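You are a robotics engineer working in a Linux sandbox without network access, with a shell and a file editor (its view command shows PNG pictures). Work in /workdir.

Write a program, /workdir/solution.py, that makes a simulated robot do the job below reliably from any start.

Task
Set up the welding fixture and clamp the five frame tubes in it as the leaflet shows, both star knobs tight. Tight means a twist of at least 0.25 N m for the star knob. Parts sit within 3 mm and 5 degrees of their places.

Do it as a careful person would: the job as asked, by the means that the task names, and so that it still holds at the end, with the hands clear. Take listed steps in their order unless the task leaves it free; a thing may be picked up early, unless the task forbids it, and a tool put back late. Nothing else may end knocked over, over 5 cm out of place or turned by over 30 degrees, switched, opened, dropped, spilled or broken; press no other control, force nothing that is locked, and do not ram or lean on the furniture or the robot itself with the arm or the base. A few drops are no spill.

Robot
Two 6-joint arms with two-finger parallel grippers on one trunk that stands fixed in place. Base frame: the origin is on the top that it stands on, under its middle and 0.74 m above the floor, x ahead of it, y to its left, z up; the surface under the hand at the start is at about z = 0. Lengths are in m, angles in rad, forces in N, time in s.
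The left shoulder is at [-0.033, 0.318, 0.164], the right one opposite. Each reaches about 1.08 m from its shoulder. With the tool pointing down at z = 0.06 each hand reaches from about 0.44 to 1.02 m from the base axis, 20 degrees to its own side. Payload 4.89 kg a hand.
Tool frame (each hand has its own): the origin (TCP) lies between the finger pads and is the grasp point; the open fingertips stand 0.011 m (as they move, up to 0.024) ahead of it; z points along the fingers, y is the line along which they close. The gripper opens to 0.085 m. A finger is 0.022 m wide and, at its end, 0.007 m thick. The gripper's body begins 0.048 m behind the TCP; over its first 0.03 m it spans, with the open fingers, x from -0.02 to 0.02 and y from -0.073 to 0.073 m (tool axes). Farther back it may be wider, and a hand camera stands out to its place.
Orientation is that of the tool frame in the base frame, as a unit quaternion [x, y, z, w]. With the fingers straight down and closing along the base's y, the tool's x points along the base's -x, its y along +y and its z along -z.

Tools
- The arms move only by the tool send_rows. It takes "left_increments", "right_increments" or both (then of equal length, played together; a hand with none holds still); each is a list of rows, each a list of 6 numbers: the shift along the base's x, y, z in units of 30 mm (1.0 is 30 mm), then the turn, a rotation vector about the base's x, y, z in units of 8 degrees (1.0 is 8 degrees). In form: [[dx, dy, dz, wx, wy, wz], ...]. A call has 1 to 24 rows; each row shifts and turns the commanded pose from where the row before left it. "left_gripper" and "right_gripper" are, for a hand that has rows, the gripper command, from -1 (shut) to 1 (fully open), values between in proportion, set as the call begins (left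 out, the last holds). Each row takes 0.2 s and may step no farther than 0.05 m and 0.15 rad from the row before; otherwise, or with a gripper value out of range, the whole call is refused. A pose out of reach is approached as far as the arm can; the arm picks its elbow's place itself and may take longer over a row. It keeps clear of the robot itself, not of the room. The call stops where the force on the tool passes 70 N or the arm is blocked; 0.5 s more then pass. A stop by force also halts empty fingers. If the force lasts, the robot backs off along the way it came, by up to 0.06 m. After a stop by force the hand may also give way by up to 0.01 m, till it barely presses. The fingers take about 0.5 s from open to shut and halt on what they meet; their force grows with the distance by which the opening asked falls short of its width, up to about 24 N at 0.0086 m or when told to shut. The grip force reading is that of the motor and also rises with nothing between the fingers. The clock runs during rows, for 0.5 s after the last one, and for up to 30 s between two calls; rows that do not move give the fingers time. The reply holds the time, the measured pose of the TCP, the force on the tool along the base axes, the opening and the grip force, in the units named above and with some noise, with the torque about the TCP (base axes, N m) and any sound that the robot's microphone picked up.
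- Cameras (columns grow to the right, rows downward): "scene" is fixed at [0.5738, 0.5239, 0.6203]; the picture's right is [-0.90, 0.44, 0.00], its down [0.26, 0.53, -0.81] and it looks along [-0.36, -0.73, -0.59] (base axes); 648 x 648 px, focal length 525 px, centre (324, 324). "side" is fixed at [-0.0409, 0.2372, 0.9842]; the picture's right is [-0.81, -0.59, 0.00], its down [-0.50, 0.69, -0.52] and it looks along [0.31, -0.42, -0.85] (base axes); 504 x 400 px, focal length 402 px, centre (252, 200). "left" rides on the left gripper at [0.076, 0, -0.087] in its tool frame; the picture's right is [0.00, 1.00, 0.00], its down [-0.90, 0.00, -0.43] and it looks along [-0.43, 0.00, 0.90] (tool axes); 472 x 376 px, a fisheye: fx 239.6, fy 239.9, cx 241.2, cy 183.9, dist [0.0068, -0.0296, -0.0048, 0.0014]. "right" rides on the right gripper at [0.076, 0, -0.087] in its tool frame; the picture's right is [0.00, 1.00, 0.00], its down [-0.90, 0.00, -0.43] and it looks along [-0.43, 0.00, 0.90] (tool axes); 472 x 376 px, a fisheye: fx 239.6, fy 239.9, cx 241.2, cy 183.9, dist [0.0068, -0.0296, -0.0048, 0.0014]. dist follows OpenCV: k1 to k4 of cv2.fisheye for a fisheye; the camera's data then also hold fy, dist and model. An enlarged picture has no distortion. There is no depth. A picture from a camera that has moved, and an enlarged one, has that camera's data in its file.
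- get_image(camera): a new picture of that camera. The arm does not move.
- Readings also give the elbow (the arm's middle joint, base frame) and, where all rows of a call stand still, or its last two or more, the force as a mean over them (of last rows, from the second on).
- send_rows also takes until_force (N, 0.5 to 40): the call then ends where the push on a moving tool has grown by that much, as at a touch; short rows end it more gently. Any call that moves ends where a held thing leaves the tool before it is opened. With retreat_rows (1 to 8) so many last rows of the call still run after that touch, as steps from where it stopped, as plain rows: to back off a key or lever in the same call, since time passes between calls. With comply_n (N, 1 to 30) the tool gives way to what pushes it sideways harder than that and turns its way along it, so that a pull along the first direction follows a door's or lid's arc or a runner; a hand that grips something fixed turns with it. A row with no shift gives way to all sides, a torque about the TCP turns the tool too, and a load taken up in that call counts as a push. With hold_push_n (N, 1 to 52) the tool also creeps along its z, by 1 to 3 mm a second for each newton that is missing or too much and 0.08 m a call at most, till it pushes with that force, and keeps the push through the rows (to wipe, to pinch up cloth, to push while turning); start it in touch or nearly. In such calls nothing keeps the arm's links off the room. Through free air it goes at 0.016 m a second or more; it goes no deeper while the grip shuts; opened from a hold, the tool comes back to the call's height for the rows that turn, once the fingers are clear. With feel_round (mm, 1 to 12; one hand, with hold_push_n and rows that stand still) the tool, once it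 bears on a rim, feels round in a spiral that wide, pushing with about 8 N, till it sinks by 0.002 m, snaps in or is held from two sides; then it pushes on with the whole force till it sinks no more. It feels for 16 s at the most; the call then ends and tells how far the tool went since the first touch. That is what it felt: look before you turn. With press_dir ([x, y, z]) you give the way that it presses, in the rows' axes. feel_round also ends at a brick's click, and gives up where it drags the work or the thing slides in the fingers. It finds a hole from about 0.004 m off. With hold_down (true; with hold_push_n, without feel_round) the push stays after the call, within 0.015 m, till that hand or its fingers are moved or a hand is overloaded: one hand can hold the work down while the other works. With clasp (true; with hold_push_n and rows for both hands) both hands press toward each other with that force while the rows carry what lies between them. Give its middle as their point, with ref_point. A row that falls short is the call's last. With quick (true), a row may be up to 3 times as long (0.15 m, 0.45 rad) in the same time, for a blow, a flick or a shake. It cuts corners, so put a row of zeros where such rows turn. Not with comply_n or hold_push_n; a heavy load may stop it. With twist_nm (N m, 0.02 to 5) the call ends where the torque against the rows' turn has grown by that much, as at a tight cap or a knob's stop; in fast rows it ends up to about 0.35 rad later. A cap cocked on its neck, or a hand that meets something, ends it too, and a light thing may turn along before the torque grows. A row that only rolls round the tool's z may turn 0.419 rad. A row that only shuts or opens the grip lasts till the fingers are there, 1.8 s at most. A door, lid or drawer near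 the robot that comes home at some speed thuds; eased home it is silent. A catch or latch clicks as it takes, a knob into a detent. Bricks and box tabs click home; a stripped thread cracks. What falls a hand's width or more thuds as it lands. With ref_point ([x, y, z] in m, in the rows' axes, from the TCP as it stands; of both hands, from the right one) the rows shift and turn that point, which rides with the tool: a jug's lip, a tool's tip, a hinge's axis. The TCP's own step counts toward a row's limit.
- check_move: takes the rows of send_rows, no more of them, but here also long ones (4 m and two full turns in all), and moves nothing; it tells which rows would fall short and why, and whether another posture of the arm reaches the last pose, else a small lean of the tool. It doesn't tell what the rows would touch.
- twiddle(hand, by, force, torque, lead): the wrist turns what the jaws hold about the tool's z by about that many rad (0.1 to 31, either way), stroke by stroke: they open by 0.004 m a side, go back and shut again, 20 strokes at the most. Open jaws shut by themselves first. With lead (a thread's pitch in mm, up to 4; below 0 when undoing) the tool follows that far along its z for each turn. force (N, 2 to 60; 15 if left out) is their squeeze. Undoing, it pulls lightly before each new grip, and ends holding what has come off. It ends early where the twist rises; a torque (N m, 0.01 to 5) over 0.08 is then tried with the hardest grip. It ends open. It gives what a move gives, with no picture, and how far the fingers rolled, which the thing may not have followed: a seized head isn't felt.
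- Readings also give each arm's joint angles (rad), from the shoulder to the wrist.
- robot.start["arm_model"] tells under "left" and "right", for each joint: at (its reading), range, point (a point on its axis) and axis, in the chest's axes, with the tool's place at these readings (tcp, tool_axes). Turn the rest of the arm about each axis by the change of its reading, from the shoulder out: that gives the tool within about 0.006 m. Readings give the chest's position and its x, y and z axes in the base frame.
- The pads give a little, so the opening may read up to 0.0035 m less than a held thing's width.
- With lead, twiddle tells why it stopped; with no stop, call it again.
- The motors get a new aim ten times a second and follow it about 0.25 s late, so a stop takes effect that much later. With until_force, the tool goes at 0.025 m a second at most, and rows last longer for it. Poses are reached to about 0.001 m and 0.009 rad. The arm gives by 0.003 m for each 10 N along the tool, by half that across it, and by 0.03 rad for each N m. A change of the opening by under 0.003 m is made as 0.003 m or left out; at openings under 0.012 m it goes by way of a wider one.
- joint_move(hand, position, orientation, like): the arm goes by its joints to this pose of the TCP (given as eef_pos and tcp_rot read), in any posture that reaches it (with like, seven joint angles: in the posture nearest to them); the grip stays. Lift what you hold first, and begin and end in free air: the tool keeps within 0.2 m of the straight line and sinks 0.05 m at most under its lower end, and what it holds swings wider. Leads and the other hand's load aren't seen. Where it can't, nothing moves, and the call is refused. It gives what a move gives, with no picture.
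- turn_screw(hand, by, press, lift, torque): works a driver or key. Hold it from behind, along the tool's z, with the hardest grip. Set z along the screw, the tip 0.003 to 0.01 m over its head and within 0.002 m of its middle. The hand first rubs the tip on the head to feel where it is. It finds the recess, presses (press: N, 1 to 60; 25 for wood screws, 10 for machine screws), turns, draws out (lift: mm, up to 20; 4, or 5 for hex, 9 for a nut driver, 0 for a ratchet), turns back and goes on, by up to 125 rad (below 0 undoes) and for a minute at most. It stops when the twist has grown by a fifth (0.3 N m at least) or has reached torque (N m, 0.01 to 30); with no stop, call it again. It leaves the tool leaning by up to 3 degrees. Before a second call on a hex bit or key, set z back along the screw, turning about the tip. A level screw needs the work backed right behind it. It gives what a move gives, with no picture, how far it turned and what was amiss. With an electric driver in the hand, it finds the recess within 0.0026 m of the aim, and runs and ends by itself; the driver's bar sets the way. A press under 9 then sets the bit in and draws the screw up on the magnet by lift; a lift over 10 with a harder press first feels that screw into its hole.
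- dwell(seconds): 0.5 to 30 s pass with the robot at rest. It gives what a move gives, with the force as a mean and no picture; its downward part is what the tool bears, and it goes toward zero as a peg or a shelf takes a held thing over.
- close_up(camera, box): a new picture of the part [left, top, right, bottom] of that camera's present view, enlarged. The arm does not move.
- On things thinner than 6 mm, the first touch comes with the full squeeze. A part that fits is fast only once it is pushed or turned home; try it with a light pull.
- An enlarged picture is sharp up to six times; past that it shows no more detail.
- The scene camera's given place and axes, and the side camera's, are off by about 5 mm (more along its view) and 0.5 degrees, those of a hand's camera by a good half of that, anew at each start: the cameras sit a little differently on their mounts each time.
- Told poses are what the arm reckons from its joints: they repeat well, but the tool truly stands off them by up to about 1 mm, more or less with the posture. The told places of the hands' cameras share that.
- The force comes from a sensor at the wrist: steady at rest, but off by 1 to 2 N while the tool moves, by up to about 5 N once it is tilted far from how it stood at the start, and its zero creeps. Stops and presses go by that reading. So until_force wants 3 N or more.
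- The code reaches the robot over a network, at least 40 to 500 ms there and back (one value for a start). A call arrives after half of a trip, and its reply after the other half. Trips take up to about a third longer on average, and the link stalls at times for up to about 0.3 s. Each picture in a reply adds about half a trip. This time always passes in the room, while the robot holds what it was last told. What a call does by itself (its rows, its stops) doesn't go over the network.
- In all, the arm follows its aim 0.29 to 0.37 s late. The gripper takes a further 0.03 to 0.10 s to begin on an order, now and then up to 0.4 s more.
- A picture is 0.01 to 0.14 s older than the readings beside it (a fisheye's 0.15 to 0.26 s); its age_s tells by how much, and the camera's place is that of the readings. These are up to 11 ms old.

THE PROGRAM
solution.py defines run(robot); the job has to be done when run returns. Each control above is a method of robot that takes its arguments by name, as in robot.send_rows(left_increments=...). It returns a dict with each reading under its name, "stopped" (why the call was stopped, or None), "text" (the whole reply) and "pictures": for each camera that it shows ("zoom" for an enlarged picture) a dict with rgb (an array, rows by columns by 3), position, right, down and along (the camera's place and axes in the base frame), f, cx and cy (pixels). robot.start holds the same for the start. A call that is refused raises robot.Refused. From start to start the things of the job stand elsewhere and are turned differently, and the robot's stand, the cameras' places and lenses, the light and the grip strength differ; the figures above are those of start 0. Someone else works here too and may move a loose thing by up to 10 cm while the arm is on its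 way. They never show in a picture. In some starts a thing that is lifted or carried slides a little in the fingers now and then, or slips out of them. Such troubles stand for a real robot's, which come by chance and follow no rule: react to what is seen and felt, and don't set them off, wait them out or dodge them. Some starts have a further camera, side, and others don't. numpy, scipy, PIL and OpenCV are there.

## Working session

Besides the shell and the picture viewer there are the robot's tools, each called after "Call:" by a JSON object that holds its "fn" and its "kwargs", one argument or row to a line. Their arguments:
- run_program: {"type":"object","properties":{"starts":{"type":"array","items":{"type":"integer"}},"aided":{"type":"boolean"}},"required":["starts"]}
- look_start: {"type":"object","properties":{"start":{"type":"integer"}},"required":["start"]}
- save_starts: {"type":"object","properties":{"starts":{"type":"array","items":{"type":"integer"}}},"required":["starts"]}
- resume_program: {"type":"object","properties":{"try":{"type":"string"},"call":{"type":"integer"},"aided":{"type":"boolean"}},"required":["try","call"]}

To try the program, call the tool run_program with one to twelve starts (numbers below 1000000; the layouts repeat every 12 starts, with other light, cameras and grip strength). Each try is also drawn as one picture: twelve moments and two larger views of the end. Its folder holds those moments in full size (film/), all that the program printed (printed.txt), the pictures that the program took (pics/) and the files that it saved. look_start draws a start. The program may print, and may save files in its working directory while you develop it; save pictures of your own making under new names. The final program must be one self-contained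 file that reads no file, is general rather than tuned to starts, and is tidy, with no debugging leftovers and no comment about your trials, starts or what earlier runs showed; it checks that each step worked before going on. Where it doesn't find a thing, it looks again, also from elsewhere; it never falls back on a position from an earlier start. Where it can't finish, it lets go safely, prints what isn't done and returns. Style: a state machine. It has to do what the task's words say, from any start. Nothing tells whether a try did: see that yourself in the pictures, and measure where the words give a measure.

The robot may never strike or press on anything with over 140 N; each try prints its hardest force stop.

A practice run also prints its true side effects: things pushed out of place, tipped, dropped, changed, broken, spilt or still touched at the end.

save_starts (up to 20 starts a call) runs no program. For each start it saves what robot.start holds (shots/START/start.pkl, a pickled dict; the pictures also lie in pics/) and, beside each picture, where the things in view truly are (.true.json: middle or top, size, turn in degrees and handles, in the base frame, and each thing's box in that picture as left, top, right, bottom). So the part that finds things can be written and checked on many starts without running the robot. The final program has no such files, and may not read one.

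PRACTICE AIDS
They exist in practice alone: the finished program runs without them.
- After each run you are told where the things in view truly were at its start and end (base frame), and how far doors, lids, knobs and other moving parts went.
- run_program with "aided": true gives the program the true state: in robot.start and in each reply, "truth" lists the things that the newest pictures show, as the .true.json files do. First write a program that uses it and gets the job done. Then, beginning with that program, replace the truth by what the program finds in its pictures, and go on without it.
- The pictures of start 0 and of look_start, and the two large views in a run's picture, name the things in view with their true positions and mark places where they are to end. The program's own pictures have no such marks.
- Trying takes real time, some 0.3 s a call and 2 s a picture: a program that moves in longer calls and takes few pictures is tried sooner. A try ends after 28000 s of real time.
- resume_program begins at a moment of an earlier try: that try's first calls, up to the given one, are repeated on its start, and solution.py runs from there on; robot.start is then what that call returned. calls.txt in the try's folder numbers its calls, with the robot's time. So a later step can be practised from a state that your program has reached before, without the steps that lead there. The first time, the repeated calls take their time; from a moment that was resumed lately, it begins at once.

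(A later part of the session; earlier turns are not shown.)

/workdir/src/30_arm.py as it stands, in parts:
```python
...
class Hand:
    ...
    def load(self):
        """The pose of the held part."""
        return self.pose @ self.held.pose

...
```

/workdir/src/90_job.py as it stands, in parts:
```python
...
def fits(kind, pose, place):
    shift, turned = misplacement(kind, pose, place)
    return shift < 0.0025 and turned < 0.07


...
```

Call:
{"fn": "run_program", "kwargs": {
  "starts": [63,64,65,66,67,68,69,70,71,72,73,74],
  "aided": true
}}

```text
start 63: the program ran to its end; ended at 2127 s after 915 calls; force stops 0; side effects: none; picture: runs/027_start63/film.png
truly, at the start (base frame, m): corner block middle [0.377, 0.345, 0.022], turned -90.0 degrees; corner block middle [0.377, 0.24, 0.022], turned -90.0 degrees; corner block middle [0.558, 0.35, 0.02], turned 103.0 degrees; corner block middle [0.482, 0.24, 0.022], turned -90.0 degrees; stop pin middle [0.159, 0.115, 0.026], turned -102.0 degrees; stop pin middle [0.101, 0.195, 0.026], turned -49.0 degrees; stop pin middle [0.14, 0.252, 0.026], turned 74.0 degrees; stop pin middle [0.371, 0.421, 0.026], turned -128.0 degrees; long tube middle [0.226, 0.13, 0.013], turned -93.0 degrees; long tube middle [0.231, -0.214, 0.013], turned -96.0 degrees; short tube middle [0.211, -0.46, 0.013], turned -116.0 degrees; short tube middle [0.404, -0.349, 0.013], turned -98.0 degrees; short tube middle [0.406, -0.551, 0.013], turned 8.0 degrees; clamp bar middle [0.466, -0.398, 0.005], turned -90.0 degrees; thick washer middle [0.106, -0.148, 0.004], turned -152.0 degrees; clamp bar middle [0.583, -0.398, 0.005], turned -74.0 degrees
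truly, at the end (base frame, m): corner block middle [0.33, -0.19, 0.044], turned -180.0 degrees; corner block middle [0.48, 0.11, 0.044], turned 0.0 degrees; corner block middle [0.48, -0.19, 0.044], turned -90.0 degrees; corner block middle [0.33, 0.11, 0.044], turned 90.0 degrees; stop pin middle [0.405, -0.065, 0.052], turned 124.0 degrees; stop pin middle [0.405, 0.085, 0.052], turned -90.0 degrees; stop pin middle [0.405, -0.015, 0.052], turned 34.0 degrees; stop pin middle [0.405, -0.165, 0.052], turned 42.0 degrees; long tube middle [0.329, -0.04, 0.053], turned -90.0 degrees; long tube middle [0.481, -0.04, 0.053], turned -90.0 degrees; short tube middle [0.405, -0.04, 0.053], turned 0.0 degrees; short tube middle [0.406, 0.111, 0.053], turned 0.0 degrees; short tube middle [0.404, -0.191, 0.053], turned 0.0 degrees; clamp bar middle [0.405, -0.115, 0.07], turned 180.0 degrees; thick washer middle [0.405, -0.115, 0.079], turned 169.0 degrees; clamp bar middle [0.404, 0.035, 0.07], turned 0.0 degrees
inspect: the corner block does not show as it did
inspect: the corner block does not show as it did
TUG stop pin at [0.158 0.115 0.026] right way [0.011 0.011] tilt 0 2s call 381
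DROP stop pin at [0.   0.03 0.05] call 437
carry: dropped
DROP stop pin at [0.   0.12 0.07] call 470
carry: dropped
DROP stop pin at [ 0.05 -0.04  0.08] call 504
carry: dropped
TUG clamp bar at [ 0.465 -0.398  0.005] right way [ 0.011 -0.011] tilt 0 2s call 668
DROP thick washer at [-0.08  0.3   0.06] call 750
carry: dropped
TUG star knob at [ 0.142 -0.279  0.022] left way [0.015 0.   ] tilt 0 2s call 802
The fixture is set up and both knobs are tight.
real 2004s cpu 130s troubles 9 mem 263

start 64: the program ran to its end; ended at 2544 s after 1048 calls; force stops 0; side effects: none; picture: runs/027_start64/film.png
truly, at the start (base frame, m): corner block middle [0.259, -0.079, 0.021], turned -77.0 degrees; corner block middle [0.377, -0.26, 0.022], turned -90.0 degrees; corner block middle [0.482, -0.155, 0.022], turned -90.0 degrees; corner block middle [0.627, -0.16, 0.019], turned 106.0 degrees; stop pin middle [0.364, -0.061, 0.026], turned -138.0 degrees; stop pin middle [0.104, -0.077, 0.026], turned 34.0 degrees; stop pin middle [0.45, -0.031, 0.026], turned 72.0 degrees; stop pin middle [0.056, -0.212, 0.026], turned -88.0 degrees; long tube middle [0.219, -0.374, 0.013], turned -95.0 degrees; long tube middle [0.231, -0.722, 0.013], turned -90.0 degrees; short tube middle [0.058, -0.779, 0.013], turned -88.0 degrees; short tube middle [0.106, -0.578, 0.013], turned -135.0 degrees; short tube middle [0.38, -0.858, 0.013], turned -82.0 degrees; clamp bar middle [0.455, -0.905, 0.005], turned -86.0 degrees; thick washer middle [0.315, -1.093, 0.004], turned 112.0 degrees; clamp bar middle [0.627, -0.937, 0.005], turned -49.0 degrees
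truly, at the end (base frame, m): corner block middle [0.33, -0.39, 0.044], turned 90.0 degrees; corner block middle [0.48, -0.39, 0.044], turned 0.0 degrees; corner block middle [0.48, -0.69, 0.044], turned -90.0 degrees; corner block middle [0.33, -0.69, 0.044], turned -180.0 degrees; stop pin middle [0.405, -0.415, 0.052], turned 157.0 degrees; stop pin middle [0.405, -0.565, 0.052], turned -116.0 degrees; stop pin middle [0.405, -0.515, 0.052], turned 13.0 degrees; stop pin middle [0.405, -0.665, 0.052], turned 105.0 degrees; long tube middle [0.33, -0.541, 0.053], turned -90.0 degrees; long tube middle [0.481, -0.539, 0.053], turned -90.0 degrees; short tube middle [0.404, -0.69, 0.053], turned 0.0 degrees; short tube middle [0.406, -0.54, 0.053], turned 0.0 degrees; short tube middle [0.406, -0.389, 0.053], turned 0.0 degrees; clamp bar middle [0.405, -0.616, 0.07], turned 0.0 degrees; thick washer middle [0.406, -0.615, 0.079], turned 154.0 degrees; clamp bar middle [0.406, -0.465, 0.07], turned 0.0 degrees
inspect: the corner block does not show as it did
grasp: the fingers met something 7 mm above the corner block
grasp: the fingers shut to 0 mm on the corner block
TUG long tube at [ 0.265 -0.88   0.013] right way [-0.015 -0.   ] tilt 0 1s call 336
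lift: the long tube is not in the fingers
TUG stop pin at [ 0.104 -0.077  0.026] right way [0.011 0.011] tilt 0 1s call 480
DROP stop pin at [0.   0.02 0.07] call 541
carry: dropped
inspect: the stop pin does not show as it did
TUG thick washer at [ 0.151 -0.191  0.004] right way [0.046 0.019] tilt 30 10s call 739
DROP thick washer at [-0.09  0.3   0.05] call 770
carry: dropped
TUG star knob at [ 0.151 -0.923  0.022] right way [-0.028  0.011] tilt 0 1s call 888
DROP star knob at [-0.15 -0.31  0.05] call 919
carry: dropped
inspect: the star knob does not show as it did
DROP star knob at [-0.23 -0.23  0.17] call 991
carry: dropped
The fixture is set up and both knobs are tight.
real 2365s cpu 201s troubles 14 mem 249

start 65: the program ran to its end; ended at 3711 s after 1670 calls; force stops 0; side effects: none; picture: runs/027_start65/film.png
truly, at the start (base frame, m): corner block middle [0.617, 0.251, 0.019], turned -126.0 degrees; corner block middle [0.377, 0.14, 0.022], turned -90.0 degrees; corner block middle [0.482, 0.245, 0.022], turned -90.0 degrees; corner block middle [0.623, 0.143, 0.019], turned 168.0 degrees; stop pin middle [0.464, 0.072, 0.026], turned -40.0 degrees; stop pin middle [0.172, 0.036, 0.026], turned 84.0 degrees; stop pin middle [0.112, -0.119, 0.026], turned -140.0 degrees; stop pin middle [0.402, 0.27, 0.03], turned 101.0 degrees; long tube middle [0.227, 0.059, 0.013], turned -90.0 degrees; long tube middle [0.24, -0.309, 0.013], turned -91.0 degrees; short tube middle [0.307, -0.476, 0.013], turned -98.0 degrees; short tube middle [0.106, -0.291, 0.013], turned 109.0 degrees; short tube middle [0.211, -0.663, 0.013], turned -4.0 degrees; clamp bar middle [0.44, -0.421, 0.005], turned -13.0 degrees; thick washer middle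 [0.173, -0.498, 0.004], turned -35.0 degrees; clamp bar middle [0.622, -0.535, 0.005], turned 153.0 degrees
truly, at the end (base frame, m): corner block middle [0.48, 0.01, 0.044], turned 0.0 degrees; corner block middle [0.33, 0.01, 0.044], turned 90.0 degrees; corner block middle [0.33, -0.29, 0.044], turned -180.0 degrees; corner block middle [0.48, -0.29, 0.044], turned -90.0 degrees; stop pin middle [0.405, -0.265, 0.052], turned -161.0 degrees; stop pin middle [0.405, -0.115, 0.052], turned 64.0 degrees; stop pin middle [0.405, -0.015, 0.052], turned -121.0 degrees; stop pin middle [0.405, -0.165, 0.052], turned 67.0 degrees; long tube middle [0.329, -0.141, 0.053], turned -90.0 degrees; long tube middle [0.481, -0.141, 0.053], turned -90.0 degrees; short tube middle [0.404, 0.011, 0.053], turned 0.0 degrees; short tube middle [0.404, -0.14, 0.053], turned 0.0 degrees; short tube middle [0.404, -0.291, 0.053], turned 0.0 degrees; clamp bar middle [0.405, -0.066, 0.07], turned 0.0 degrees; thick washer middle [0.375, -0.249, 0.044], turned -25.0 degrees; clamp bar middle [0.405, -0.215, 0.07], turned 180.0 degrees
G stop pin at [ 0.113 -0.12   0.026] right way [0.028 0.011] tilt 15 9s call 523
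inspect: the short tube does not show as it did
TUG clamp bar at [ 0.623 -0.536  0.005] right way [-0.006  0.014] tilt 0 1s call 683
TUG clamp bar at [ 0.441 -0.422  0.005] right way [-0.006  0.014] tilt 0 2s call 740
TUG thick washer at [ 0.174 -0.499  0.004] right way [0.102 0.042] tilt 60 12s call 795
approach: the thick washer does not show where it should be
TUG thick washer at [ 0.272 -0.455  0.001] left way [0.053 0.053] tilt 15 14s call 844
DROP thick washer at [-0.   -0.08  0.07] call 884
carry: dropped
TUG thick washer at [ 0.386 -0.247  0.044] right way [-0.015 -0.   ] tilt 0 8s call 903
TUG thick washer at [ 0.373 -0.249  0.044] left way [0.011 0.011] tilt 0 6s call 929
TUG thick washer at [ 0.382 -0.238  0.044] left way [-0.011 -0.011] tilt 15 5s call 954
grasp: the fingers met something 34 mm above the thick washer
grasp: the fingers met something 34 mm above the thick washer
TUG thick washer at [ 0.373 -0.249  0.044] left way [0.011 0.011] tilt 0 5s call 1024
TUG thick washer at [ 0.383 -0.237  0.044] right way [-0.014 -0.006] tilt 15 4s call 1053
TUG thick washer at [ 0.371 -0.244  0.044] left way [ 0.006 -0.014] tilt 0 7s call 1075
grasp: the fingers met something 10 mm above the thick washer
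grasp: the fingers met something 32 mm above the thick washer
TUG thick washer at [ 0.374 -0.251  0.044] NONE 6s call 1228
choose: no hand can get hold of the thick washer
No thick washer is known.
TUG thick washer at [ 0.374 -0.251  0.044] NONE 5s call 1401
choose: no hand can get hold of the thick washer
TUG thick washer at [ 0.374 -0.251  0.044] NONE 6s call 1416
choose: no hand can get hold of the thick washer
TUG thick washer at [ 0.374 -0.251  0.044] NONE 6s call 1431
choose: no hand can get hold of the thick washer
TUG thick washer at [ 0.374 -0.251  0.044] right way [0.    0.015] tilt 0 6s call 1521
TUG thick washer at [ 0.375 -0.237  0.044] right way [-0.    -0.015] tilt 0 7s call 1542
TUG thick washer at [ 0.376 -0.25   0.044] NONE 6s call 1564
choose: no hand can get hold of the thick washer
TUG thick washer at [ 0.376 -0.25   0.044] NONE 6s call 1578
choose: no hand can get hold of the thick washer
TUG thick washer at [ 0.376 -0.249  0.044] NONE 6s call 1593
choose: no hand can get hold of the thick washer
No thick washer is known.
Not done: step 8, thick washer 1 of 2; step 9, star knob 1 of 2; step 9, star knob 2 of 2
real 3483s cpu 549s troubles 32 mem 320

start 66: the program ran to its end; ended at 2985 s after 1057 calls; force stops 0; side effects: none; picture: runs/027_start66/film.png
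truly, at the start (base frame, m): corner block middle [0.377, -0.055, 0.022], turned -90.0 degrees; corner block middle [0.068, -0.159, 0.019], turned -46.0 degrees; corner block middle [0.56, -0.014, 0.019], turned 118.0 degrees; corner block middle [0.482, -0.16, 0.022], turned -90.0 degrees; stop pin middle [0.342, 0.039, 0.026], turned -118.0 degrees; stop pin middle [0.186, -0.031, 0.026], turned 106.0 degrees; stop pin middle [0.6, -0.149, 0.026], turned 3.0 degrees; stop pin middle [0.141, -0.293, 0.026], turned 169.0 degrees; long tube middle [0.231, -0.258, 0.013], turned -90.0 degrees; long tube middle [0.084, -0.64, 0.013], turned -112.0 degrees; short tube middle [0.215, -0.505, 0.013], turned 74.0 degrees; short tube middle [0.328, -0.854, 0.013], turned 10.0 degrees; short tube middle [0.511, -0.783, 0.013], turned 88.0 degrees; clamp bar middle [0.452, -0.734, 0.005], turned -97.0 degrees; thick washer middle [0.235, -0.641, 0.004], turned 7.0 degrees; clamp bar middle [0.622, -0.849, 0.005], turned 101.0 degrees
truly, at the end (base frame, m): corner block middle [0.48, -0.59, 0.044], turned -90.0 degrees; corner block middle [0.33, -0.29, 0.044], turned 90.0 degrees; corner block middle [0.33, -0.59, 0.044], turned -180.0 degrees; corner block middle [0.48, -0.29, 0.044], turned 0.0 degrees; stop pin middle [0.405, -0.565, 0.052], turned 128.0 degrees; stop pin middle [0.405, -0.465, 0.052], turned 15.0 degrees; stop pin middle [0.405, -0.415, 0.052], turned -48.0 degrees; stop pin middle [0.405, -0.315, 0.052], turned 33.0 degrees; long tube middle [0.481, -0.44, 0.053], turned -90.0 degrees; long tube middle [0.329, -0.439, 0.053], turned -90.0 degrees; short tube middle [0.406, -0.441, 0.053], turned 180.0 degrees; short tube middle [0.404, -0.289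, 0.053], turned 0.0 degrees; short tube middle [0.404, -0.591, 0.053], turned -180.0 degrees; clamp bar middle [0.405, -0.515, 0.07], turned 0.0 degrees; thick washer middle [0.404, -0.515, 0.079], turned 63.0 degrees; clamp bar middle [0.404, -0.365, 0.07], turned 180.0 degrees
DROP long tube at [ 0.08 -0.    0.12] call 221
carry: dropped
TUG stop pin at [ 0.141 -0.294  0.026] right way [0.021 0.021] tilt 45 18s call 413
inspect: the stop pin does not show as it did
DROP star knob at [0.   0.07 0.13] call 669
carry: dropped
tighten: the knob does not get tight
DROP star knob at [ 0.01 -0.1   0.11] call 749
carry: dropped
No star knob is known.
No star knob is known.
No star knob is known.
No star knob is known.
No star knob is known.
Not done: step 9, star knob 1 of 2
real 2840s cpu 457s troubles 6 mem 314

start 67: the program ran to its end; ended at 2337 s after 1086 calls; force stops 0; side effects: none; picture: runs/027_start67/film.png
truly, at the start (base frame, m): corner block middle [0.377, -0.155, 0.022], turned -90.0 degrees; corner block middle [0.59, -0.206, 0.019], turned -109.0 degrees; corner block middle [0.506, -0.06, 0.019], turned -139.0 degrees; corner block middle [0.482, -0.26, 0.022], turned -90.0 degrees; stop pin middle [0.176, -0.127, 0.026], turned 173.0 degrees; stop pin middle [0.344, -0.322, 0.026], turned -16.0 degrees; stop pin middle [0.173, -0.568, 0.026], turned 136.0 degrees; stop pin middle [0.155, -0.496, 0.026], turned 161.0 degrees; long tube middle [0.224, -0.315, 0.013], turned -89.0 degrees; long tube middle [0.135, -0.799, 0.013], turned 9.0 degrees; short tube middle [0.476, -1.057, 0.013], turned 13.0 degrees; short tube middle [0.376, -0.813, 0.013], turned -37.0 degrees; short tube middle [0.335, -0.967, 0.013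], turned 171.0 degrees; clamp bar middle [0.46, -0.88, 0.005], turned -90.0 degrees; thick washer middle [0.222, -0.874, 0.004], turned 66.0 degrees; clamp bar middle [0.593, -0.915, 0.005], turned -71.0 degrees
truly, at the end (base frame, m): corner block middle [0.33, -0.69, 0.044], turned 180.0 degrees; corner block middle [0.48, -0.69, 0.044], turned -90.0 degrees; corner block middle [0.33, -0.39, 0.044], turned 90.0 degrees; corner block middle [0.48, -0.39, 0.044], turned 0.0 degrees; stop pin middle [0.405, -0.515, 0.052], turned 106.0 degrees; stop pin middle [0.405, -0.565, 0.052], turned -52.0 degrees; stop pin middle [0.406, -0.665, 0.052], turned 82.0 degrees; stop pin middle [0.405, -0.415, 0.052], turned 106.0 degrees; long tube middle [0.33, -0.539, 0.053], turned 90.0 degrees; long tube middle [0.481, -0.54, 0.053], turned 90.0 degrees; short tube middle [0.406, -0.539, 0.053], turned 0.0 degrees; short tube middle [0.406, -0.69, 0.053], turned 0.0 degrees; short tube middle [0.404, -0.389, 0.053], turned 0.0 degrees; clamp bar middle [0.405, -0.615, 0.07], turned 0.0 degrees; thick washer middle [0.406, -0.615, 0.079], turned 105.0 degrees; clamp bar middle [0.405, -0.465, 0.07], turned 0.0 degrees
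DROP corner block at [-0.07 -0.15  0.07] call 138
carry: dropped
seat: the corner block stopped 10 mm above its place
seat: the corner block stopped 9 mm above its place
The corner block has slid in the fingers.
inspect: the corner block does not show as it did
grasp: the fingers shut to 0 mm on the corner block
grasp: the fingers met something 11 mm above the stop pin
TUG clamp bar at [ 0.594 -0.916  0.005] right way [ 0.014 -0.006] tilt 0 1s call 634
DROP star knob at [ 0.04 -0.12  0.11] call 780
carry: dropped
No star knob is known.
No star knob is known.
No star knob is known.
No star knob is known.
No star knob is known.
Not done: step 9, star knob 2 of 2
real 2392s cpu 385s troubles 8 mem 305

start 68: the program ran to its end; ended at 2370 s after 1108 calls; force stops 0; side effects: none; picture: runs/027_start68/film.png
truly, at the start (base frame, m): corner block middle [0.377, -0.055, 0.022], turned -90.0 degrees; corner block middle [0.377, -0.16, 0.022], turned -90.0 degrees; corner block middle [0.594, -0.159, 0.019], turned -131.0 degrees; corner block middle [0.482, -0.16, 0.022], turned -90.0 degrees; stop pin middle [0.143, -0.049, 0.026], turned -5.0 degrees; stop pin middle [0.488, -0.227, 0.026], turned -83.0 degrees; stop pin middle [0.326, 0.04, 0.026], turned 112.0 degrees; stop pin middle [0.579, 0.006, 0.012], turned -86.0 degrees; long tube middle [0.233, -0.234, 0.013], turned -88.0 degrees; long tube middle [0.234, -0.609, 0.013], turned -89.0 degrees; short tube middle [0.353, -0.748, 0.013], turned -72.0 degrees; short tube middle [0.141, -0.576, 0.013], turned 41.0 degrees; short tube middle [0.138, -0.761, 0.013], turned 0.0 degrees; clamp bar middle [0.515, -0.774, 0.005], turned -79.0 degrees; thick washer middle [0.072,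 -0.662, 0.004], turned -151.0 degrees; clamp bar middle [0.639, -0.798, 0.005], turned 69.0 degrees
truly, at the end (base frame, m): corner block middle [0.48, -0.29, 0.044], turned 0.0 degrees; corner block middle [0.48, -0.59, 0.044], turned -90.0 degrees; corner block middle [0.33, -0.29, 0.044], turned 90.0 degrees; corner block middle [0.33, -0.59, 0.044], turned -180.0 degrees; stop pin middle [0.405, -0.415, 0.052], turned -69.0 degrees; stop pin middle [0.405, -0.315, 0.052], turned -105.0 degrees; stop pin middle [0.405, -0.465, 0.052], turned 53.0 degrees; stop pin middle [0.405, -0.565, 0.052], turned 49.0 degrees; long tube middle [0.481, -0.44, 0.053], turned -90.0 degrees; long tube middle [0.329, -0.439, 0.053], turned -90.0 degrees; short tube middle [0.406, -0.59, 0.053], turned 0.0 degrees; short tube middle [0.406, -0.441, 0.053], turned -1.0 degrees; short tube middle [0.406, -0.289, 0.053], turned -180.0 degrees; clamp bar middle [0.406, -0.515, 0.07], turned 0.0 degrees; thick washer middle [0.406, -0.515, 0.079], turned -177.0 degrees; clamp bar middle [0.406, -0.364, 0.07], turned -179.0 degrees
lift: the corner block is not in the fingers
inspect: the corner block does not show as it did
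DROP corner block at [-0.07 -0.15  0.05] call 201
carry: dropped
DROP stop pin at [ 0.   -0.03  0.08] call 409
carry: dropped
carry: the right arm did not get where it was sent (stopped in row 4 (right hand): the held thing left the tool; the commanded pose is now the measured one)
The stop pin has slid in the fingers.
lift: the short tube is not in the fingers
TUG short tube at [ 0.295 -0.75   0.013] right way [0.015 0.   ] tilt 0 1s call 595
DROP star knob at [0.01 0.05 0.1 ] call 758
carry: dropped
The star knob has slid in the fingers.
No star knob is known.
No star knob is known.
No star knob is known.
No star knob is known.
No star knob is known.
Not done: step 9, star knob 1 of 2
real 2440s cpu 396s troubles 8 mem 320

start 69: the program ran to its end; ended at 3511 s after 1777 calls; force stops 0; side effects: none; picture: runs/027_start69/film.png
truly, at the start (base frame, m): corner block middle [0.582, -0.163, 0.019], turned -144.0 degrees; corner block middle [0.377, -0.26, 0.022], turned -90.0 degrees; corner block middle [0.482, -0.155, 0.022], turned -90.0 degrees; corner block middle [0.087, -0.259, 0.019], turned -142.0 degrees; stop pin middle [0.182, -0.235, 0.026], turned -114.0 degrees; stop pin middle [0.548, -0.259, 0.026], turned -56.0 degrees; stop pin middle [0.221, -0.071, 0.026], turned 149.0 degrees; stop pin middle [0.177, -0.467, 0.026], turned -130.0 degrees; long tube middle [0.24, -0.359, 0.013], turned -87.0 degrees; long tube middle [0.107, -0.711, 0.013], turned -66.0 degrees; short tube middle [0.251, -0.757, 0.013], turned -53.0 degrees; short tube middle [0.341, -0.845, 0.013], turned -95.0 degrees; short tube middle [0.389, -0.892, 0.013], turned -92.0 degrees; clamp bar middle [0.48, -1.018, 0.005], turned -65.0 degrees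; thick washer middle [0.238, -0.985, 0.004], turned 35.0 degrees; clamp bar middle [0.634, -0.921, 0.005], turned 88.0 degrees
truly, at the end (base frame, m): corner block middle [0.323, -0.691, 0.058], turned -91.0 degrees; corner block middle [0.48, -0.39, 0.044], turned 0.0 degrees; corner block middle [0.48, -0.69, 0.044], turned -90.0 degrees; corner block middle [0.33, -0.39, 0.044], turned 90.0 degrees; stop pin middle [0.405, -0.415, 0.052], turned -66.0 degrees; stop pin middle [0.405, -0.515, 0.052], turned -105.0 degrees; stop pin middle [0.405, -0.565, 0.052], turned 32.0 degrees; stop pin middle [0.405, -0.665, 0.052], turned -25.0 degrees; long tube middle [0.327, -0.54, 0.053], turned 89.0 degrees; long tube middle [0.481, -0.539, 0.053], turned 90.0 degrees; short tube middle [0.406, -0.691, 0.053], turned 1.0 degrees; short tube middle [0.406, -0.389, 0.053], turned 0.0 degrees; short tube middle [0.404, -0.54, 0.053], turned -1.0 degrees; clamp bar middle [0.406, -0.465, 0.07], turned 0.0 degrees; thick washer middle [0.375, -0.656, 0.044], turned 33.0 degrees; clamp bar middle [0.406, -0.615, 0.07], turned 180.0 degrees
and can get hold of the thick washer
TUG thick washer at [ 0.373 -0.651  0.044] right way [0.011 0.011] tilt 0 3s call 937
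TUG thick washer at [ 0.382 -0.641  0.044] right way [-0.011 -0.011] tilt 0 3s call 959
TUG thick washer at [ 0.372 -0.651  0.044] NONE 3s call 980
choose: no hand can get hold of the thick washer
approach: the thick washer does not show where it should be
TUG thick washer at [ 0.372 -0.651  0.044] NONE 3s call 1021
choose: no hand can get hold of the thick washer
TUG thick washer at [ 0.372 -0.651  0.044] NONE 3s call 1110
choose: no hand can get hold of the thick washer
TUG thick washer at [ 0.372 -0.651  0.044] NONE 3s call 1195
choose: no hand can get hold of the thick washer
TUG thick washer at [ 0.372 -0.651  0.044] right way [0.011 0.011] tilt 0 3s call 1209
grasp: the fingers met something 34 mm above the thick washer
TUG thick washer at [ 0.382 -0.642  0.044] right way [-0.006 -0.014] tilt 15 2s call 1253
TUG thick washer at [ 0.38  -0.646  0.044] NONE 3s call 1274
choose: no hand can get hold of the thick washer
TUG thick washer at [ 0.38  -0.646  0.044] NONE 3s call 1288
choose: no hand can get hold of the thick washer
TUG thick washer at [ 0.38  -0.646  0.044] right way [-0.006 -0.014] tilt 15 3s call 1303
grasp: the fingers met something 34 mm above the thick washer
grasp: the fingers met something 30 mm above the thick washer
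grasp: the fingers met something 34 mm above the thick washer
grasp: the fingers met something 33 mm above the thick washer
grasp: the fingers met something 32 mm above the thick washer
TUG thick washer at [ 0.376 -0.656  0.044] NONE 3s call 1560
grasp: the fingers met something 30 mm above the thick washer
grasp: the fingers met something 33 mm above the thick washer
grasp: the fingers met something 34 mm above the thick washer
TUG thick washer at [ 0.376 -0.656  0.044] NONE 3s call 1627
grasp: the fingers met something 30 mm above the thick washer
grasp: the fingers met something 34 mm above the thick washer
grasp: the fingers met something 30 mm above the thick washer
approach: the thick washer does not show where it should be
TUG thick washer at [ 0.376 -0.657  0.044] NONE 2s call 1722
grasp: the fingers met something 34 mm above the thick washer
grasp: the fingers met something 30 mm above the thick washer
grasp: the fingers met something 30 mm above the thick washer
Not done: step 8, thick washer 1 of 2; step 9, star knob 1 of 2; step 9, star knob 2 of 2
real 3341s cpu 569s troubles 41 mem 313

start 70: the program ran to its end; ended at 2151 s after 821 calls; force stops 0; side effects: none; picture: runs/027_start70/film.png
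truly, at the start (base frame, m): corner block middle [0.107, -0.078, 0.019], turned 47.0 degrees; corner block middle [0.377, -0.16, 0.022], turned -90.0 degrees; corner block middle [0.67, -0.145, 0.019], turned 75.0 degrees; corner block middle [0.662, -0.018, 0.019], turned -179.0 degrees; stop pin middle [0.232, -0.046, 0.026], turned 39.0 degrees; stop pin middle [0.186, 0.006, 0.026], turned -58.0 degrees; stop pin middle [0.18, -0.307, 0.026], turned -26.0 degrees; stop pin middle [0.178, -0.507, 0.026], turned -174.0 degrees; long tube middle [0.231, -0.258, 0.013], turned -90.0 degrees; long tube middle [0.231, -0.622, 0.013], turned -90.0 degrees; short tube middle [0.145, -0.634, 0.013], turned 50.0 degrees; short tube middle [0.301, -0.748, 0.013], turned 78.0 degrees; short tube middle [0.16, -0.93, 0.013], turned -169.0 degrees; clamp bar middle [0.458, -0.78, 0.005], turned 91.0 degrees; thick washer middle [0.391, -0.8, 0.004], turned 85.0 degrees; clamp bar middle [0.582, -0.809, 0.005], turned 42.0 degrees
truly, at the end (base frame, m): corner block middle [0.48, -0.59, 0.044], turned -90.0 degrees; corner block middle [0.48, -0.29, 0.044], turned 0.0 degrees; corner block middle [0.33, -0.59, 0.044], turned -180.0 degrees; corner block middle [0.33, -0.29, 0.044], turned 90.0 degrees; stop pin middle [0.405, -0.415, 0.052], turned -48.0 degrees; stop pin middle [0.405, -0.315, 0.052], turned -27.0 degrees; stop pin middle [0.405, -0.465, 0.052], turned -28.0 degrees; stop pin middle [0.405, -0.565, 0.052], turned 101.0 degrees; long tube middle [0.33, -0.44, 0.053], turned 90.0 degrees; long tube middle [0.481, -0.44, 0.053], turned -90.0 degrees; short tube middle [0.406, -0.44, 0.053], turned -180.0 degrees; short tube middle [0.406, -0.59, 0.053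], turned -180.0 degrees; short tube middle [0.406, -0.289, 0.053], turned 0.0 degrees; clamp bar middle [0.405, -0.515, 0.07], turned 180.0 degrees; thick washer middle [0.406, -0.514, 0.079], turned 90.0 degrees; clamp bar middle [0.405, -0.365, 0.07], turned 0.0 degrees
DROP long tube at [-0.06 -0.02  0.26] call 259
carry: dropped
DROP stop pin at [ 0.   -0.03  0.08] call 401
carry: dropped
DROP stop pin at [ 0.   -0.13  0.07] call 479
carry: dropped
DROP clamp bar at [ 0.05 -0.23  0.06] call 564
carry: dropped
DROP thick washer at [ 0.02 -0.19  0.07] call 644
carry: dropped
DROP thick washer at [0.09 0.19 0.09] call 698
carry: dropped
The fixture is set up and both knobs are tight.
real 1996s cpu 96s troubles 6 mem 249

start 71: the program ran to its end; ended at 2348 s after 873 calls; force stops 0; side effects: none; picture: runs/027_start71/film.png
truly, at the start (base frame, m): corner block middle [0.571, 0.236, 0.019], turned 90.0 degrees; corner block middle [0.377, 0.24, 0.022], turned -90.0 degrees; corner block middle [0.523, 0.4, 0.022], turned 165.0 degrees; corner block middle [0.482, 0.24, 0.022], turned -90.0 degrees; stop pin middle [0.172, 0.174, 0.026], turned -101.0 degrees; stop pin middle [0.225, 0.422, 0.026], turned -160.0 degrees; stop pin middle [0.167, -0.086, 0.026], turned 137.0 degrees; stop pin middle [0.312, 0.441, 0.026], turned -149.0 degrees; long tube middle [0.235, 0.163, 0.013], turned -86.0 degrees; long tube middle [0.231, -0.222, 0.013], turned -90.0 degrees; short tube middle [0.277, -0.299, 0.013], turned -79.0 degrees; short tube middle [0.108, -0.177, 0.013], turned 104.0 degrees; short tube middle [0.55, -0.288, 0.013], turned -10.0 degrees; clamp bar middle [0.444, -0.394, 0.005], turned -95.0 degrees; thick washer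 middle [0.148, -0.304, 0.004], turned 137.0 degrees; clamp bar middle [0.6, -0.412, 0.005], turned -45.0 degrees
truly, at the end (base frame, m): corner block middle [0.48, -0.19, 0.044], turned -90.0 degrees; corner block middle [0.48, 0.11, 0.044], turned 0.0 degrees; corner block middle [0.33, -0.19, 0.044], turned -180.0 degrees; corner block middle [0.33, 0.11, 0.044], turned 90.0 degrees; stop pin middle [0.405, -0.065, 0.052], turned 72.0 degrees; stop pin middle [0.405, 0.085, 0.052], turned -23.0 degrees; stop pin middle [0.405, -0.015, 0.052], turned 169.0 degrees; stop pin middle [0.405, -0.165, 0.052], turned 101.0 degrees; long tube middle [0.329, -0.039, 0.053], turned -90.0 degrees; long tube middle [0.481, -0.04, 0.053], turned -90.0 degrees; short tube middle [0.404, -0.191, 0.053], turned 0.0 degrees; short tube middle [0.404, 0.111, 0.053], turned 180.0 degrees; short tube middle [0.404, -0.04, 0.053], turned 0.0 degrees; clamp bar middle [0.404, -0.115, 0.07], turned 0.0 degrees; thick washer middle [0.404, -0.115, 0.079], turned -177.0 degrees; clamp bar middle [0.405, 0.035, 0.07], turned 0.0 degrees
inspect: the corner block does not show as it did
DROP stop pin at [-0.    0.03  0.07] call 370
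carry: dropped
DROP stop pin at [ 0.   -0.03  0.07] call 407
carry: dropped
DROP stop pin at [-0.03  0.41  0.08] call 466
carry: dropped
approach: the stop pin does not show where it should be
The stop pin has slid in the fingers.
DROP short tube at [0.   0.   0.08] call 575
carry: dropped
DROP clamp bar at [ 0.   -0.07  0.1 ] call 610
carry: dropped
DROP star knob at [ 0.05 -0.4   0.06] call 747
carry: dropped
DROP star knob at [ 0.02 -0.3   0.11] call 816
carry: dropped
The fixture is set up and both knobs are tight.
real 1971s cpu 121s troubles 9 mem 277

start 72: the program ran to its end; ended at 2207 s after 953 calls; force stops 0; side effects: none; picture: runs/027_start72/film.png
truly, at the start (base frame, m): corner block middle [0.377, 0.045, 0.022], turned -90.0 degrees; corner block middle [0.377, -0.06, 0.022], turned -90.0 degrees; corner block middle [0.638, -0.007, 0.019], turned 79.0 degrees; corner block middle [0.482, -0.06, 0.022], turned -90.0 degrees; stop pin middle [0.123, 0.025, 0.026], turned 50.0 degrees; stop pin middle [0.598, 0.095, 0.026], turned 173.0 degrees; stop pin middle [0.573, -0.061, 0.026], turned 86.0 degrees; stop pin middle [0.24, -0.19, 0.026], turned 90.0 degrees; long tube middle [0.126, -0.205, 0.013], turned -66.0 degrees; long tube middle [0.219, -0.544, 0.013], turned -83.0 degrees; short tube middle [0.312, -0.601, 0.013], turned 55.0 degrees; short tube middle [0.315, -0.865, 0.013], turned -72.0 degrees; short tube middle [0.393, -0.652, 0.013], turned -95.0 degrees; clamp bar middle [0.468, -0.649, 0.005], turned -90.0 degrees; thick washer middle [0.213, -0.759, 0.004], turned 160.0 degrees; clamp bar middle [0.597, -0.668, 0.005], turned -162.0 degrees
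truly, at the end (base frame, m): corner block middle [0.48, -0.49, 0.044], turned -90.0 degrees; corner block middle [0.33, -0.19, 0.044], turned 90.0 degrees; corner block middle [0.33, -0.49, 0.044], turned -180.0 degrees; corner block middle [0.48, -0.19, 0.044], turned 0.0 degrees; stop pin middle [0.405, -0.465, 0.052], turned 80.0 degrees; stop pin middle [0.405, -0.215, 0.052], turned -101.0 degrees; stop pin middle [0.405, -0.315, 0.052], turned 66.0 degrees; stop pin middle [0.405, -0.365, 0.052], turned 120.0 degrees; long tube middle [0.329, -0.339, 0.053], turned -90.0 degrees; long tube middle [0.481, -0.339, 0.053], turned -90.0 degrees; short tube middle [0.404, -0.341, 0.053], turned 0.0 degrees; short tube middle [0.406, -0.189, 0.053], turned 0.0 degrees; short tube middle [0.404, -0.491, 0.053], turned 0.0 degrees; clamp bar middle [0.406, -0.415, 0.07], turned -180.0 degrees; thick washer middle [0.405, -0.414, 0.079], turned -110.0 degrees; clamp bar middle [0.405, -0.265, 0.07], turned 180.0 degrees
DROP stop pin at [ 0.   -0.03  0.1 ] call 366
carry: dropped
DROP stop pin at [ 0.   -0.03  0.08] call 419
carry: dropped
DROP stop pin at [0.   0.12 0.07] call 504
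carry: dropped
TUG stop pin at [ 0.324 -0.862  0.012] right way [-0.014 -0.006] tilt 0 1s call 581
grasp: the fingers met something 5 mm above the clamp bar
DROP thick washer at [-0.07 -0.32  0.05] call 770
carry: dropped
TUG star knob at [ 0.651 -0.751  0.022] right way [ 0.011 -0.011] tilt 0 1s call 824
DROP star knob at [ 0.05 -0.21  0.09] call 897
carry: dropped
The fixture is set up and both knobs are tight.
real 2030s cpu 125s troubles 8 mem 255

start 73: the program ran to its end; ended at 3987 s after 1571 calls; force stops 0; side effects: none; picture: runs/027_start73/film.png
truly, at the start (base frame, m): corner block middle [0.162, -0.253, 0.019], turned -8.0 degrees; corner block middle [0.377, -0.16, 0.022], turned -90.0 degrees; corner block middle [0.659, -0.134, 0.019], turned 98.0 degrees; corner block middle [0.482, -0.16, 0.022], turned -90.0 degrees; stop pin middle [0.547, -0.028, 0.026], turned 36.0 degrees; stop pin middle [0.515, 0.026, 0.012], turned -29.0 degrees; stop pin middle [0.447, 0.093, 0.012], turned -157.0 degrees; stop pin middle [0.119, -0.086, 0.026], turned 171.0 degrees; long tube middle [0.227, -0.273, 0.013], turned -89.0 degrees; long tube middle [0.235, -0.643, 0.013], turned -85.0 degrees; short tube middle [0.145, -0.827, 0.013], turned -83.0 degrees; short tube middle [0.167, -0.547, 0.013], turned 97.0 degrees; short tube middle [0.349, -0.875, 0.013], turned -26.0 degrees; clamp bar middle [0.455, -0.772, 0.005], turned -90.0 degrees; thick washer middle [0.227, -0.852, 0.004], turned -156.0 degrees; clamp bar middle [0.563, -0.741, 0.005], turned -59.0 degrees
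truly, at the end (base frame, m): corner block middle [0.33, -0.29, 0.044], turned 90.0 degrees; corner block middle [0.48, -0.59, 0.044], turned -90.0 degrees; corner block middle [0.33, -0.59, 0.044], turned -180.0 degrees; corner block middle [0.48, -0.29, 0.044], turned 0.0 degrees; stop pin middle [0.405, -0.415, 0.052], turned -26.0 degrees; stop pin middle [0.405, -0.465, 0.052], turned -13.0 degrees; stop pin middle [0.405, -0.315, 0.052], turned 169.0 degrees; stop pin middle [0.405, -0.565, 0.052], turned 166.0 degrees; long tube middle [0.329, -0.44, 0.053], turned 90.0 degrees; long tube middle [0.481, -0.439, 0.053], turned -90.0 degrees; short tube middle [0.404, -0.289, 0.053], turned 0.0 degrees; short tube middle [0.404, -0.439, 0.053], turned -179.0 degrees; short tube middle [0.404, -0.59, 0.053], turned 0.0 degrees; clamp bar middle [0.405, -0.515, 0.07], turned 179.0 degrees; thick washer middle [0.405, -0.515, 0.079], turned -111.0 degrees; clamp bar middle [0.405, -0.365, 0.07], turned 0.0 degrees
TUG short tube at [ 0.146 -0.827  0.011] right way [0.011 0.011] tilt 0 1s call 307
inspect: the stop pin does not show as it did
DROP stop pin at [0.07 0.09 0.07] call 382
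carry: dropped
The stop pin has slid in the fingers.
TUG stop pin at [ 0.119 -0.085  0.026] right way [0.006 0.014] tilt 0 1s call 414
TUG stop pin at [ 0.244 -0.11   0.012] right way [-0.021  0.021] tilt 0 2s call 437
grasp: the fingers met something 7 mm above the stop pin
grasp: the fingers met something 6 mm above the stop pin
TUG stop pin at [ 0.234 -0.095  0.012] left way [-0.011  0.011] tilt 0 2s call 506
grasp: the fingers met something 12 mm above the stop pin
grasp: the fingers met something 13 mm above the stop pin
TUG stop pin at [ 0.239 -0.093  0.012] left way [-0.014  0.006] tilt 0 2s call 579
grasp: the fingers met something 8 mm above the stop pin
grasp: the fingers met something 8 mm above the stop pin
DROP stop pin at [0.22 0.38 0.11] call 725
carry: dropped
DROP stop pin at [ 0.15 -0.48  0.15] call 758
carry: dropped
The stop pin has slid in the fingers.
seat: the stop pin stopped 10 mm above its place
grasp: the fingers met something 6 mm above the stop pin
TUG stop pin at [ 0.234 -0.091  0.012] left way [-0.011  0.011] tilt 0 3s call 962
TUG clamp bar at [ 0.454 -0.774  0.005] right way [-0.011 -0.011] tilt 0 2s call 1075
DROP clamp bar at [0.01 0.07 0.16] call 1134
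carry: dropped
DROP thick washer at [-0.04 -0.25  0.06] call 1187
carry: dropped
DROP thick washer at [-0.08  0.31  0.05] call 1239
carry: dropped
DROP star knob at [ 0.06 -0.03  0.11] call 1298
carry: dropped
TUG star knob at [ 0.407 -0.524  0.115] right way [ 0.011 -0.028] tilt 0 3s call 1386
drag: the fingertips did not find the top of the star knob
No star knob is known.
No star knob is known.
Not done: step 9, star knob 1 of 2
real 3477s cpu 522s troubles 24 mem 312

start 74: the program ran to its end; ended at 2009 s after 795 calls; force stops 0; side effects: none; picture: runs/027_start74/film.png
truly, at the start (base frame, m): corner block middle [0.105, 0.072, 0.019], turned 61.0 degrees; corner block middle [0.377, 0.19, 0.022], turned -90.0 degrees; corner block middle [0.606, 0.222, 0.019], turned 179.0 degrees; corner block middle [0.482, 0.19, 0.022], turned -90.0 degrees; stop pin middle [0.546, 0.308, 0.026], turned -165.0 degrees; stop pin middle [0.409, 0.403, 0.012], turned -3.0 degrees; stop pin middle [0.173, -0.05, 0.026], turned 58.0 degrees; stop pin middle [0.102, 0.21, 0.026], turned 62.0 degrees; long tube middle [0.231, 0.092, 0.013], turned -90.0 degrees; long tube middle [0.23, -0.262, 0.013], turned -93.0 degrees; short tube middle [0.135, -0.235, 0.013], turned 95.0 degrees; short tube middle [0.303, -0.42, 0.013], turned -102.0 degrees; short tube middle [0.4, -0.403, 0.013], turned -92.0 degrees; clamp bar middle [0.48, -0.617, 0.005], turned 1.0 degrees; thick washer middle [0.222, -0.546, 0.004], turned -104.0 degrees; clamp bar middle [0.595, -0.464, 0.005], turned 32.0 degrees
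truly, at the end (base frame, m): corner block middle [0.48, -0.24, 0.044], turned -90.0 degrees; corner block middle [0.48, 0.06, 0.044], turned 0.0 degrees; corner block middle [0.33, -0.24, 0.044], turned 180.0 degrees; corner block middle [0.33, 0.06, 0.044], turned 90.0 degrees; stop pin middle [0.405, -0.115, 0.052], turned 169.0 degrees; stop pin middle [0.405, -0.215, 0.052], turned 92.0 degrees; stop pin middle [0.405, -0.065, 0.052], turned 71.0 degrees; stop pin middle [0.405, 0.035, 0.052], turned 54.0 degrees; long tube middle [0.481, -0.089, 0.053], turned -90.0 degrees; long tube middle [0.329, -0.089, 0.053], turned -90.0 degrees; short tube middle [0.406, -0.241, 0.053], turned -180.0 degrees; short tube middle [0.406, 0.061, 0.053], turned 0.0 degrees; short tube middle [0.406, -0.091, 0.053], turned 0.0 degrees; clamp bar middle [0.405, -0.166, 0.07], turned 0.0 degrees; thick washer middle [0.405, -0.165, 0.079], turned -44.0 degrees; clamp bar middle [0.406, -0.015, 0.07], turned 0.0 degrees
lift: the corner block is not in the fingers
DROP stop pin at [ 0.   -0.03  0.06] call 409
carry: dropped
lift: the stop pin is not in the fingers
DROP stop pin at [-0.   -0.13  0.08] call 530
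carry: dropped
TUG thick washer at [ 0.223 -0.548  0.004] right way [ 0.102 -0.042] tilt 30 7s call 671
The fixture is set up and both knobs are tight.
real 1842s cpu 105s troubles 5 mem 263
```

```bash
cd /workdir; for s in 66 67 68 73; do echo "== $s"; awk '/DROP star knob/{p=1} p' runs/027_start$s/trace.txt | grep -E "stock|found|>>|^search|^survey|^tighten|twiddle|plan " | cut -c1-210 | head -24; done
```

```text
== 66
   >> DROP star knob [ 0.4047 -0.3648  0.1695]
   >> carry: dropped
search call 674 clock 1672.2
   stock v118-121 27s gone []
   found star knob 0.56 [ 0.405 -0.366  0.11 ] up [0. 0. 1.]  ADOPTED
tighten call 687 clock 1699.9
      691 twiddle {'hand': 'right', 'by': 20, 'force': 20, 'torque': 0.45, 'lead': 1.5} [ 0.4051 -0.3649  0.112 ] F [-0.3  0.9  0.5] T [-0.13 -0.07  0.01] w 0.0672 fingers rolled: 18.5 strokes: 7
      694 twiddle {'hand': 'right', 'by': 20, 'force': 20, 'torque': 0.45, 'lead': 1.5} [ 0.4053 -0.3647  0.1126] F [-0.1  0.5  0.2] T [-0.07 -0.04  0.02] w 0.0704 fingers rolled: 18.5 strokes: 7
      697 twiddle {'hand': 'right', 'by': 20, 'force': 20, 'torque': 0.45, 'lead': 1.5} [ 0.4054 -0.3651  0.1156] F [-0.9  0.6  1. ] T [-0.08 -0.16  0.01] w 0.0657 fingers rolled: 1.379 strokes: 3 stopped: the 
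      700 twiddle {'hand': 'right', 'by': 20, 'force': 20, 'torque': 0.45, 'lead': 1.5} [ 0.405  -0.3651  0.1155] F [0.  0.  0.2] T [ 0.   -0.02  0.  ] w 0.07 fingers rolled: 0.646 strokes: 2 stopped: the twist
      703 twiddle {'hand': 'right', 'by': 20, 'force': 20, 'torque': 0.45, 'lead': 1.5} [ 0.4054 -0.3648  0.1153] F [-0.3  0.2  0.2] T [-0.04 -0.07  0.03] w 0.07 fingers rolled: 0.646 strokes: 2 stopped: the tw
      706 twiddle {'hand': 'right', 'by': 20, 'force': 20, 'torque': 0.45, 'lead': 1.5} [ 0.4051 -0.3647  0.1149] F [-0.5  0.6  0.8] T [-0.09 -0.09  0.01] w 0.0713 fingers rolled: 0.576 strokes: 2 stopped: the 
   >> tighten: the knob does not get tight
search call 711 clock 1974.4
   stock v122-125 28s gone []
   found star knob 0.50 [ 0.405 -0.366  0.105] up [0. 0. 1.]  ADOPTED
tighten call 724 clock 2003.4
      728 twiddle {'hand': 'right', 'by': 20, 'force': 20, 'torque': 0.45, 'lead': 1.5} [ 0.4056 -0.3651  0.1152] F [-0.3  0.   0.3] T [ 0.01 -0.07  0.02] w 0.07 fingers rolled: 0.593 strokes: 2 stopped: the tw
      731 twiddle {'hand': 'right', 'by': 20, 'force': 20, 'torque': 0.45, 'lead': 1.5} [ 0.4057 -0.3649  0.1149] F [-0.9  0.2  0.8] T [-0.04 -0.16  0.02] w 0.0708 fingers rolled: 0.0 strokes: 2 stopped: the tw
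   plan right star knob [ 0.459 -0.968  0.02 ] -> step 9, star knob 1 of 2 cost 0.9 tilt 3/0
   plan right star knob [ 0.459 -0.968  0.02 ] -> step 9, star knob 1 of 2 cost 0.7 tilt 3/0
   >> DROP star knob [ 0.4171 -0.5374  0.1452]
   >> carry: dropped
search call 754 clock 2132.1
== 67
   >> DROP star knob [ 0.4456 -0.6644  0.1534]
   >> carry: dropped
search call 785 clock 1663.7
   stock v133-136 25s gone []
survey call 798 clock 1683.6
   stock v137-154 51s gone []
   >> No star knob is known.
survey call 854 clock 1792.3
   stock v155-172 50s gone []
   >> No star knob is known.
survey call 912 clock 1923.8
   stock v173-190 53s gone []
   >> No star knob is known.
survey call 971 clock 2054.4
   stock v191-208 48s gone []
   >> No star knob is known.
survey call 1026 clock 2166.6
   stock v209-226 48s gone []
   >> No star knob is known.
   >> Not done: step 9, star knob 2 of 2
   >> real 2392s cpu 385s troubles 8 mem 305
== 68
   >> DROP star knob [ 0.4111 -0.3883  0.1396]
   >> carry: dropped
search call 763 clock 1449.9
   stock v135-138 26s gone []
survey call 776 clock 1473.6
   stock v139-156 55s gone []
   plan right star knob [ 0.314 -0.889  0.022] -> step 9, star knob 2 of 2 cost 0.7 tilt 0/0
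   plan right star knob [ 0.314 -0.89   0.022] -> step 9, star knob 2 of 2 cost 0.6 tilt 0/0
   >> The star knob has slid in the fingers.
tighten call 856 clock 1666.5
      861 twiddle {'hand': 'right', 'by': 20, 'force': 20, 'torque': 0.45, 'lead': 1.5} [ 0.4054 -0.3644  0.1135] F [ 0.5 -0.2 -0.9] T [0.01 0.05 0.  ] w 0.0622 fingers rolled: 18.5 strokes: 7
      864 twiddle {'hand': 'right', 'by': 20, 'force': 20, 'torque': 0.45, 'lead': 1.5} [ 0.405  -0.3647  0.1149] F [ 0.9  0.1 -1.1] T [-0.02  0.1  -0.01] w 0.0692 fingers rolled: 13.928 strokes: 7 stopped: the
      867 twiddle {'hand': 'right', 'by': 20, 'force': 20, 'torque': 0.45, 'lead': 1.5} [ 0.4056 -0.3647  0.1141] F [ 0.5 -0.1 -1.1] T [ 0.03  0.06 -0.02] w 0.0688 fingers rolled: 0.0 strokes: 2 stopped: the tw
   >> No star knob is known.
survey call 871 clock 1841.3
   stock v160-177 49s gone []
   >> No star knob is known.
survey call 932 clock 1949.7
   stock v178-195 47s gone []
   >> No star knob is known.
survey call 990 clock 2076.0
   stock v196-213 51s gone []
   >> No star knob is known.
survey call 1047 clock 2196.8
== 73
   >> DROP star knob [ 0.4605 -0.4745  0.1461]
   >> carry: dropped
search call 1303 clock 3094.4
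   stock v248-251 25s gone []
survey call 1316 clock 3117.3
   stock v252-269 46s gone []
search call 1374 clock 3260.0
   stock v270-273 20s gone []
   found star knob 0.64 [ 0.377 -0.73   0.019] up [0.01 0.   1.  ]  
   found star knob 0.45 [ 0.407 -0.524  0.115] up [0. 0. 1.]  
   >> TUG star knob [ 0.4066 -0.5242  0.1155] [ 0.0115 -0.0277 -0.    ]
   >> drag: the fingertips did not find the top of the star knob
search call 1393 clock 3356.5
   stock v274-277 27s gone []
survey call 1406 clock 3382.6
   stock v278-295 50s gone []
   plan right star knob [ 0.377 -0.73   0.019] -> step 9, star knob 2 of 2 cost 1.3 tilt 0/0
   plan right star knob [ 0.376 -0.73   0.019] -> step 9, star knob 2 of 2 cost 1.1 tilt 0/0
tighten call 1490 clock 3624.1
      1495 twiddle {'hand': 'right', 'by': 20, 'force': 20, 'torque': 0.45, 'lead': 1.5} [ 0.4052 -0.3656  0.1122] F [-1.4 -3.  -0.7] T [ 0.4  -0.23  0.01] w 0.0612 fingers rolled: 18.5 strokes: 7
      1498 twiddle {'hand': 'right', 'by': 20, 'force': 20, 'torque': 0.45, 'lead': 1.5} [ 0.4058 -0.3653  0.1131] F [-1.9 -2.7 -0.5] T [ 0.35 -0.3  -0.01] w 0.0696 fingers rolled: 13.963 strokes: 7 stopped: th
      1501 twiddle {'hand': 'right', 'by': 20, 'force': 20, 'torque': 0.45, 'lead': 1.5} [ 0.4056 -0.3653  0.1149] F [-1.3 -3.   0.1] T [ 0.39 -0.21  0.01] w 0.0684 fingers rolled: 0.663 strokes: 2 stopped: the
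      1504 twiddle {'hand': 'right', 'by': 20, 'force': 20, 'torque': 0.45, 'lead': 1.5} [ 0.4055 -0.3653  0.1157] F [-2.2 -3.1 -1.1] T [ 0.39 -0.34 -0.02] w 0.0624 fingers rolled: 0.0 strokes: 2 stopped: the t
   >> No star knob is known.
```

```bash
cd /workdir && export OMP_NUM_THREADS=1 && python - <<'EOF'
import pickle,numpy as np,cv2
ims=[]
for run,ns in (('027_start66',(128,129,130,131)),('027_start67',(133,134,135,136)),('027_start68',(135,136,137,138)),('027_start73',(248,249,250,251))):
    row=[]
    for n in ns:
        d=pickle.load(open(f'runs/{run}/views/{n}.pkl','rb')); im=cv2.resize(d['rgb'],(330,330),interpolation=cv2.INTER_AREA); cv2.putText(im,f"{run[-2:]} {n} {d['state']}",(4,14),0,0.5,(255,255,0),1); row.append(im)
    ims.append(np.hstack(row))
cv2.imwrite('v/fits.png',np.vstack(ims)[:,:,::-1])
EOF
grep -A3 "search call 754" runs/027_start66/trace.txt | cut -c1-100
```

```text
search call 754 clock 2132.1
      755 send_rows {'right_gripper': 1.0} [ 0.4171 -0.5374  0.1596] F [-0.2 -0.5  0.6] T [ 0.07 -0.
   stock v128-131 24s gone []
survey call 767 clock 2159.5
```

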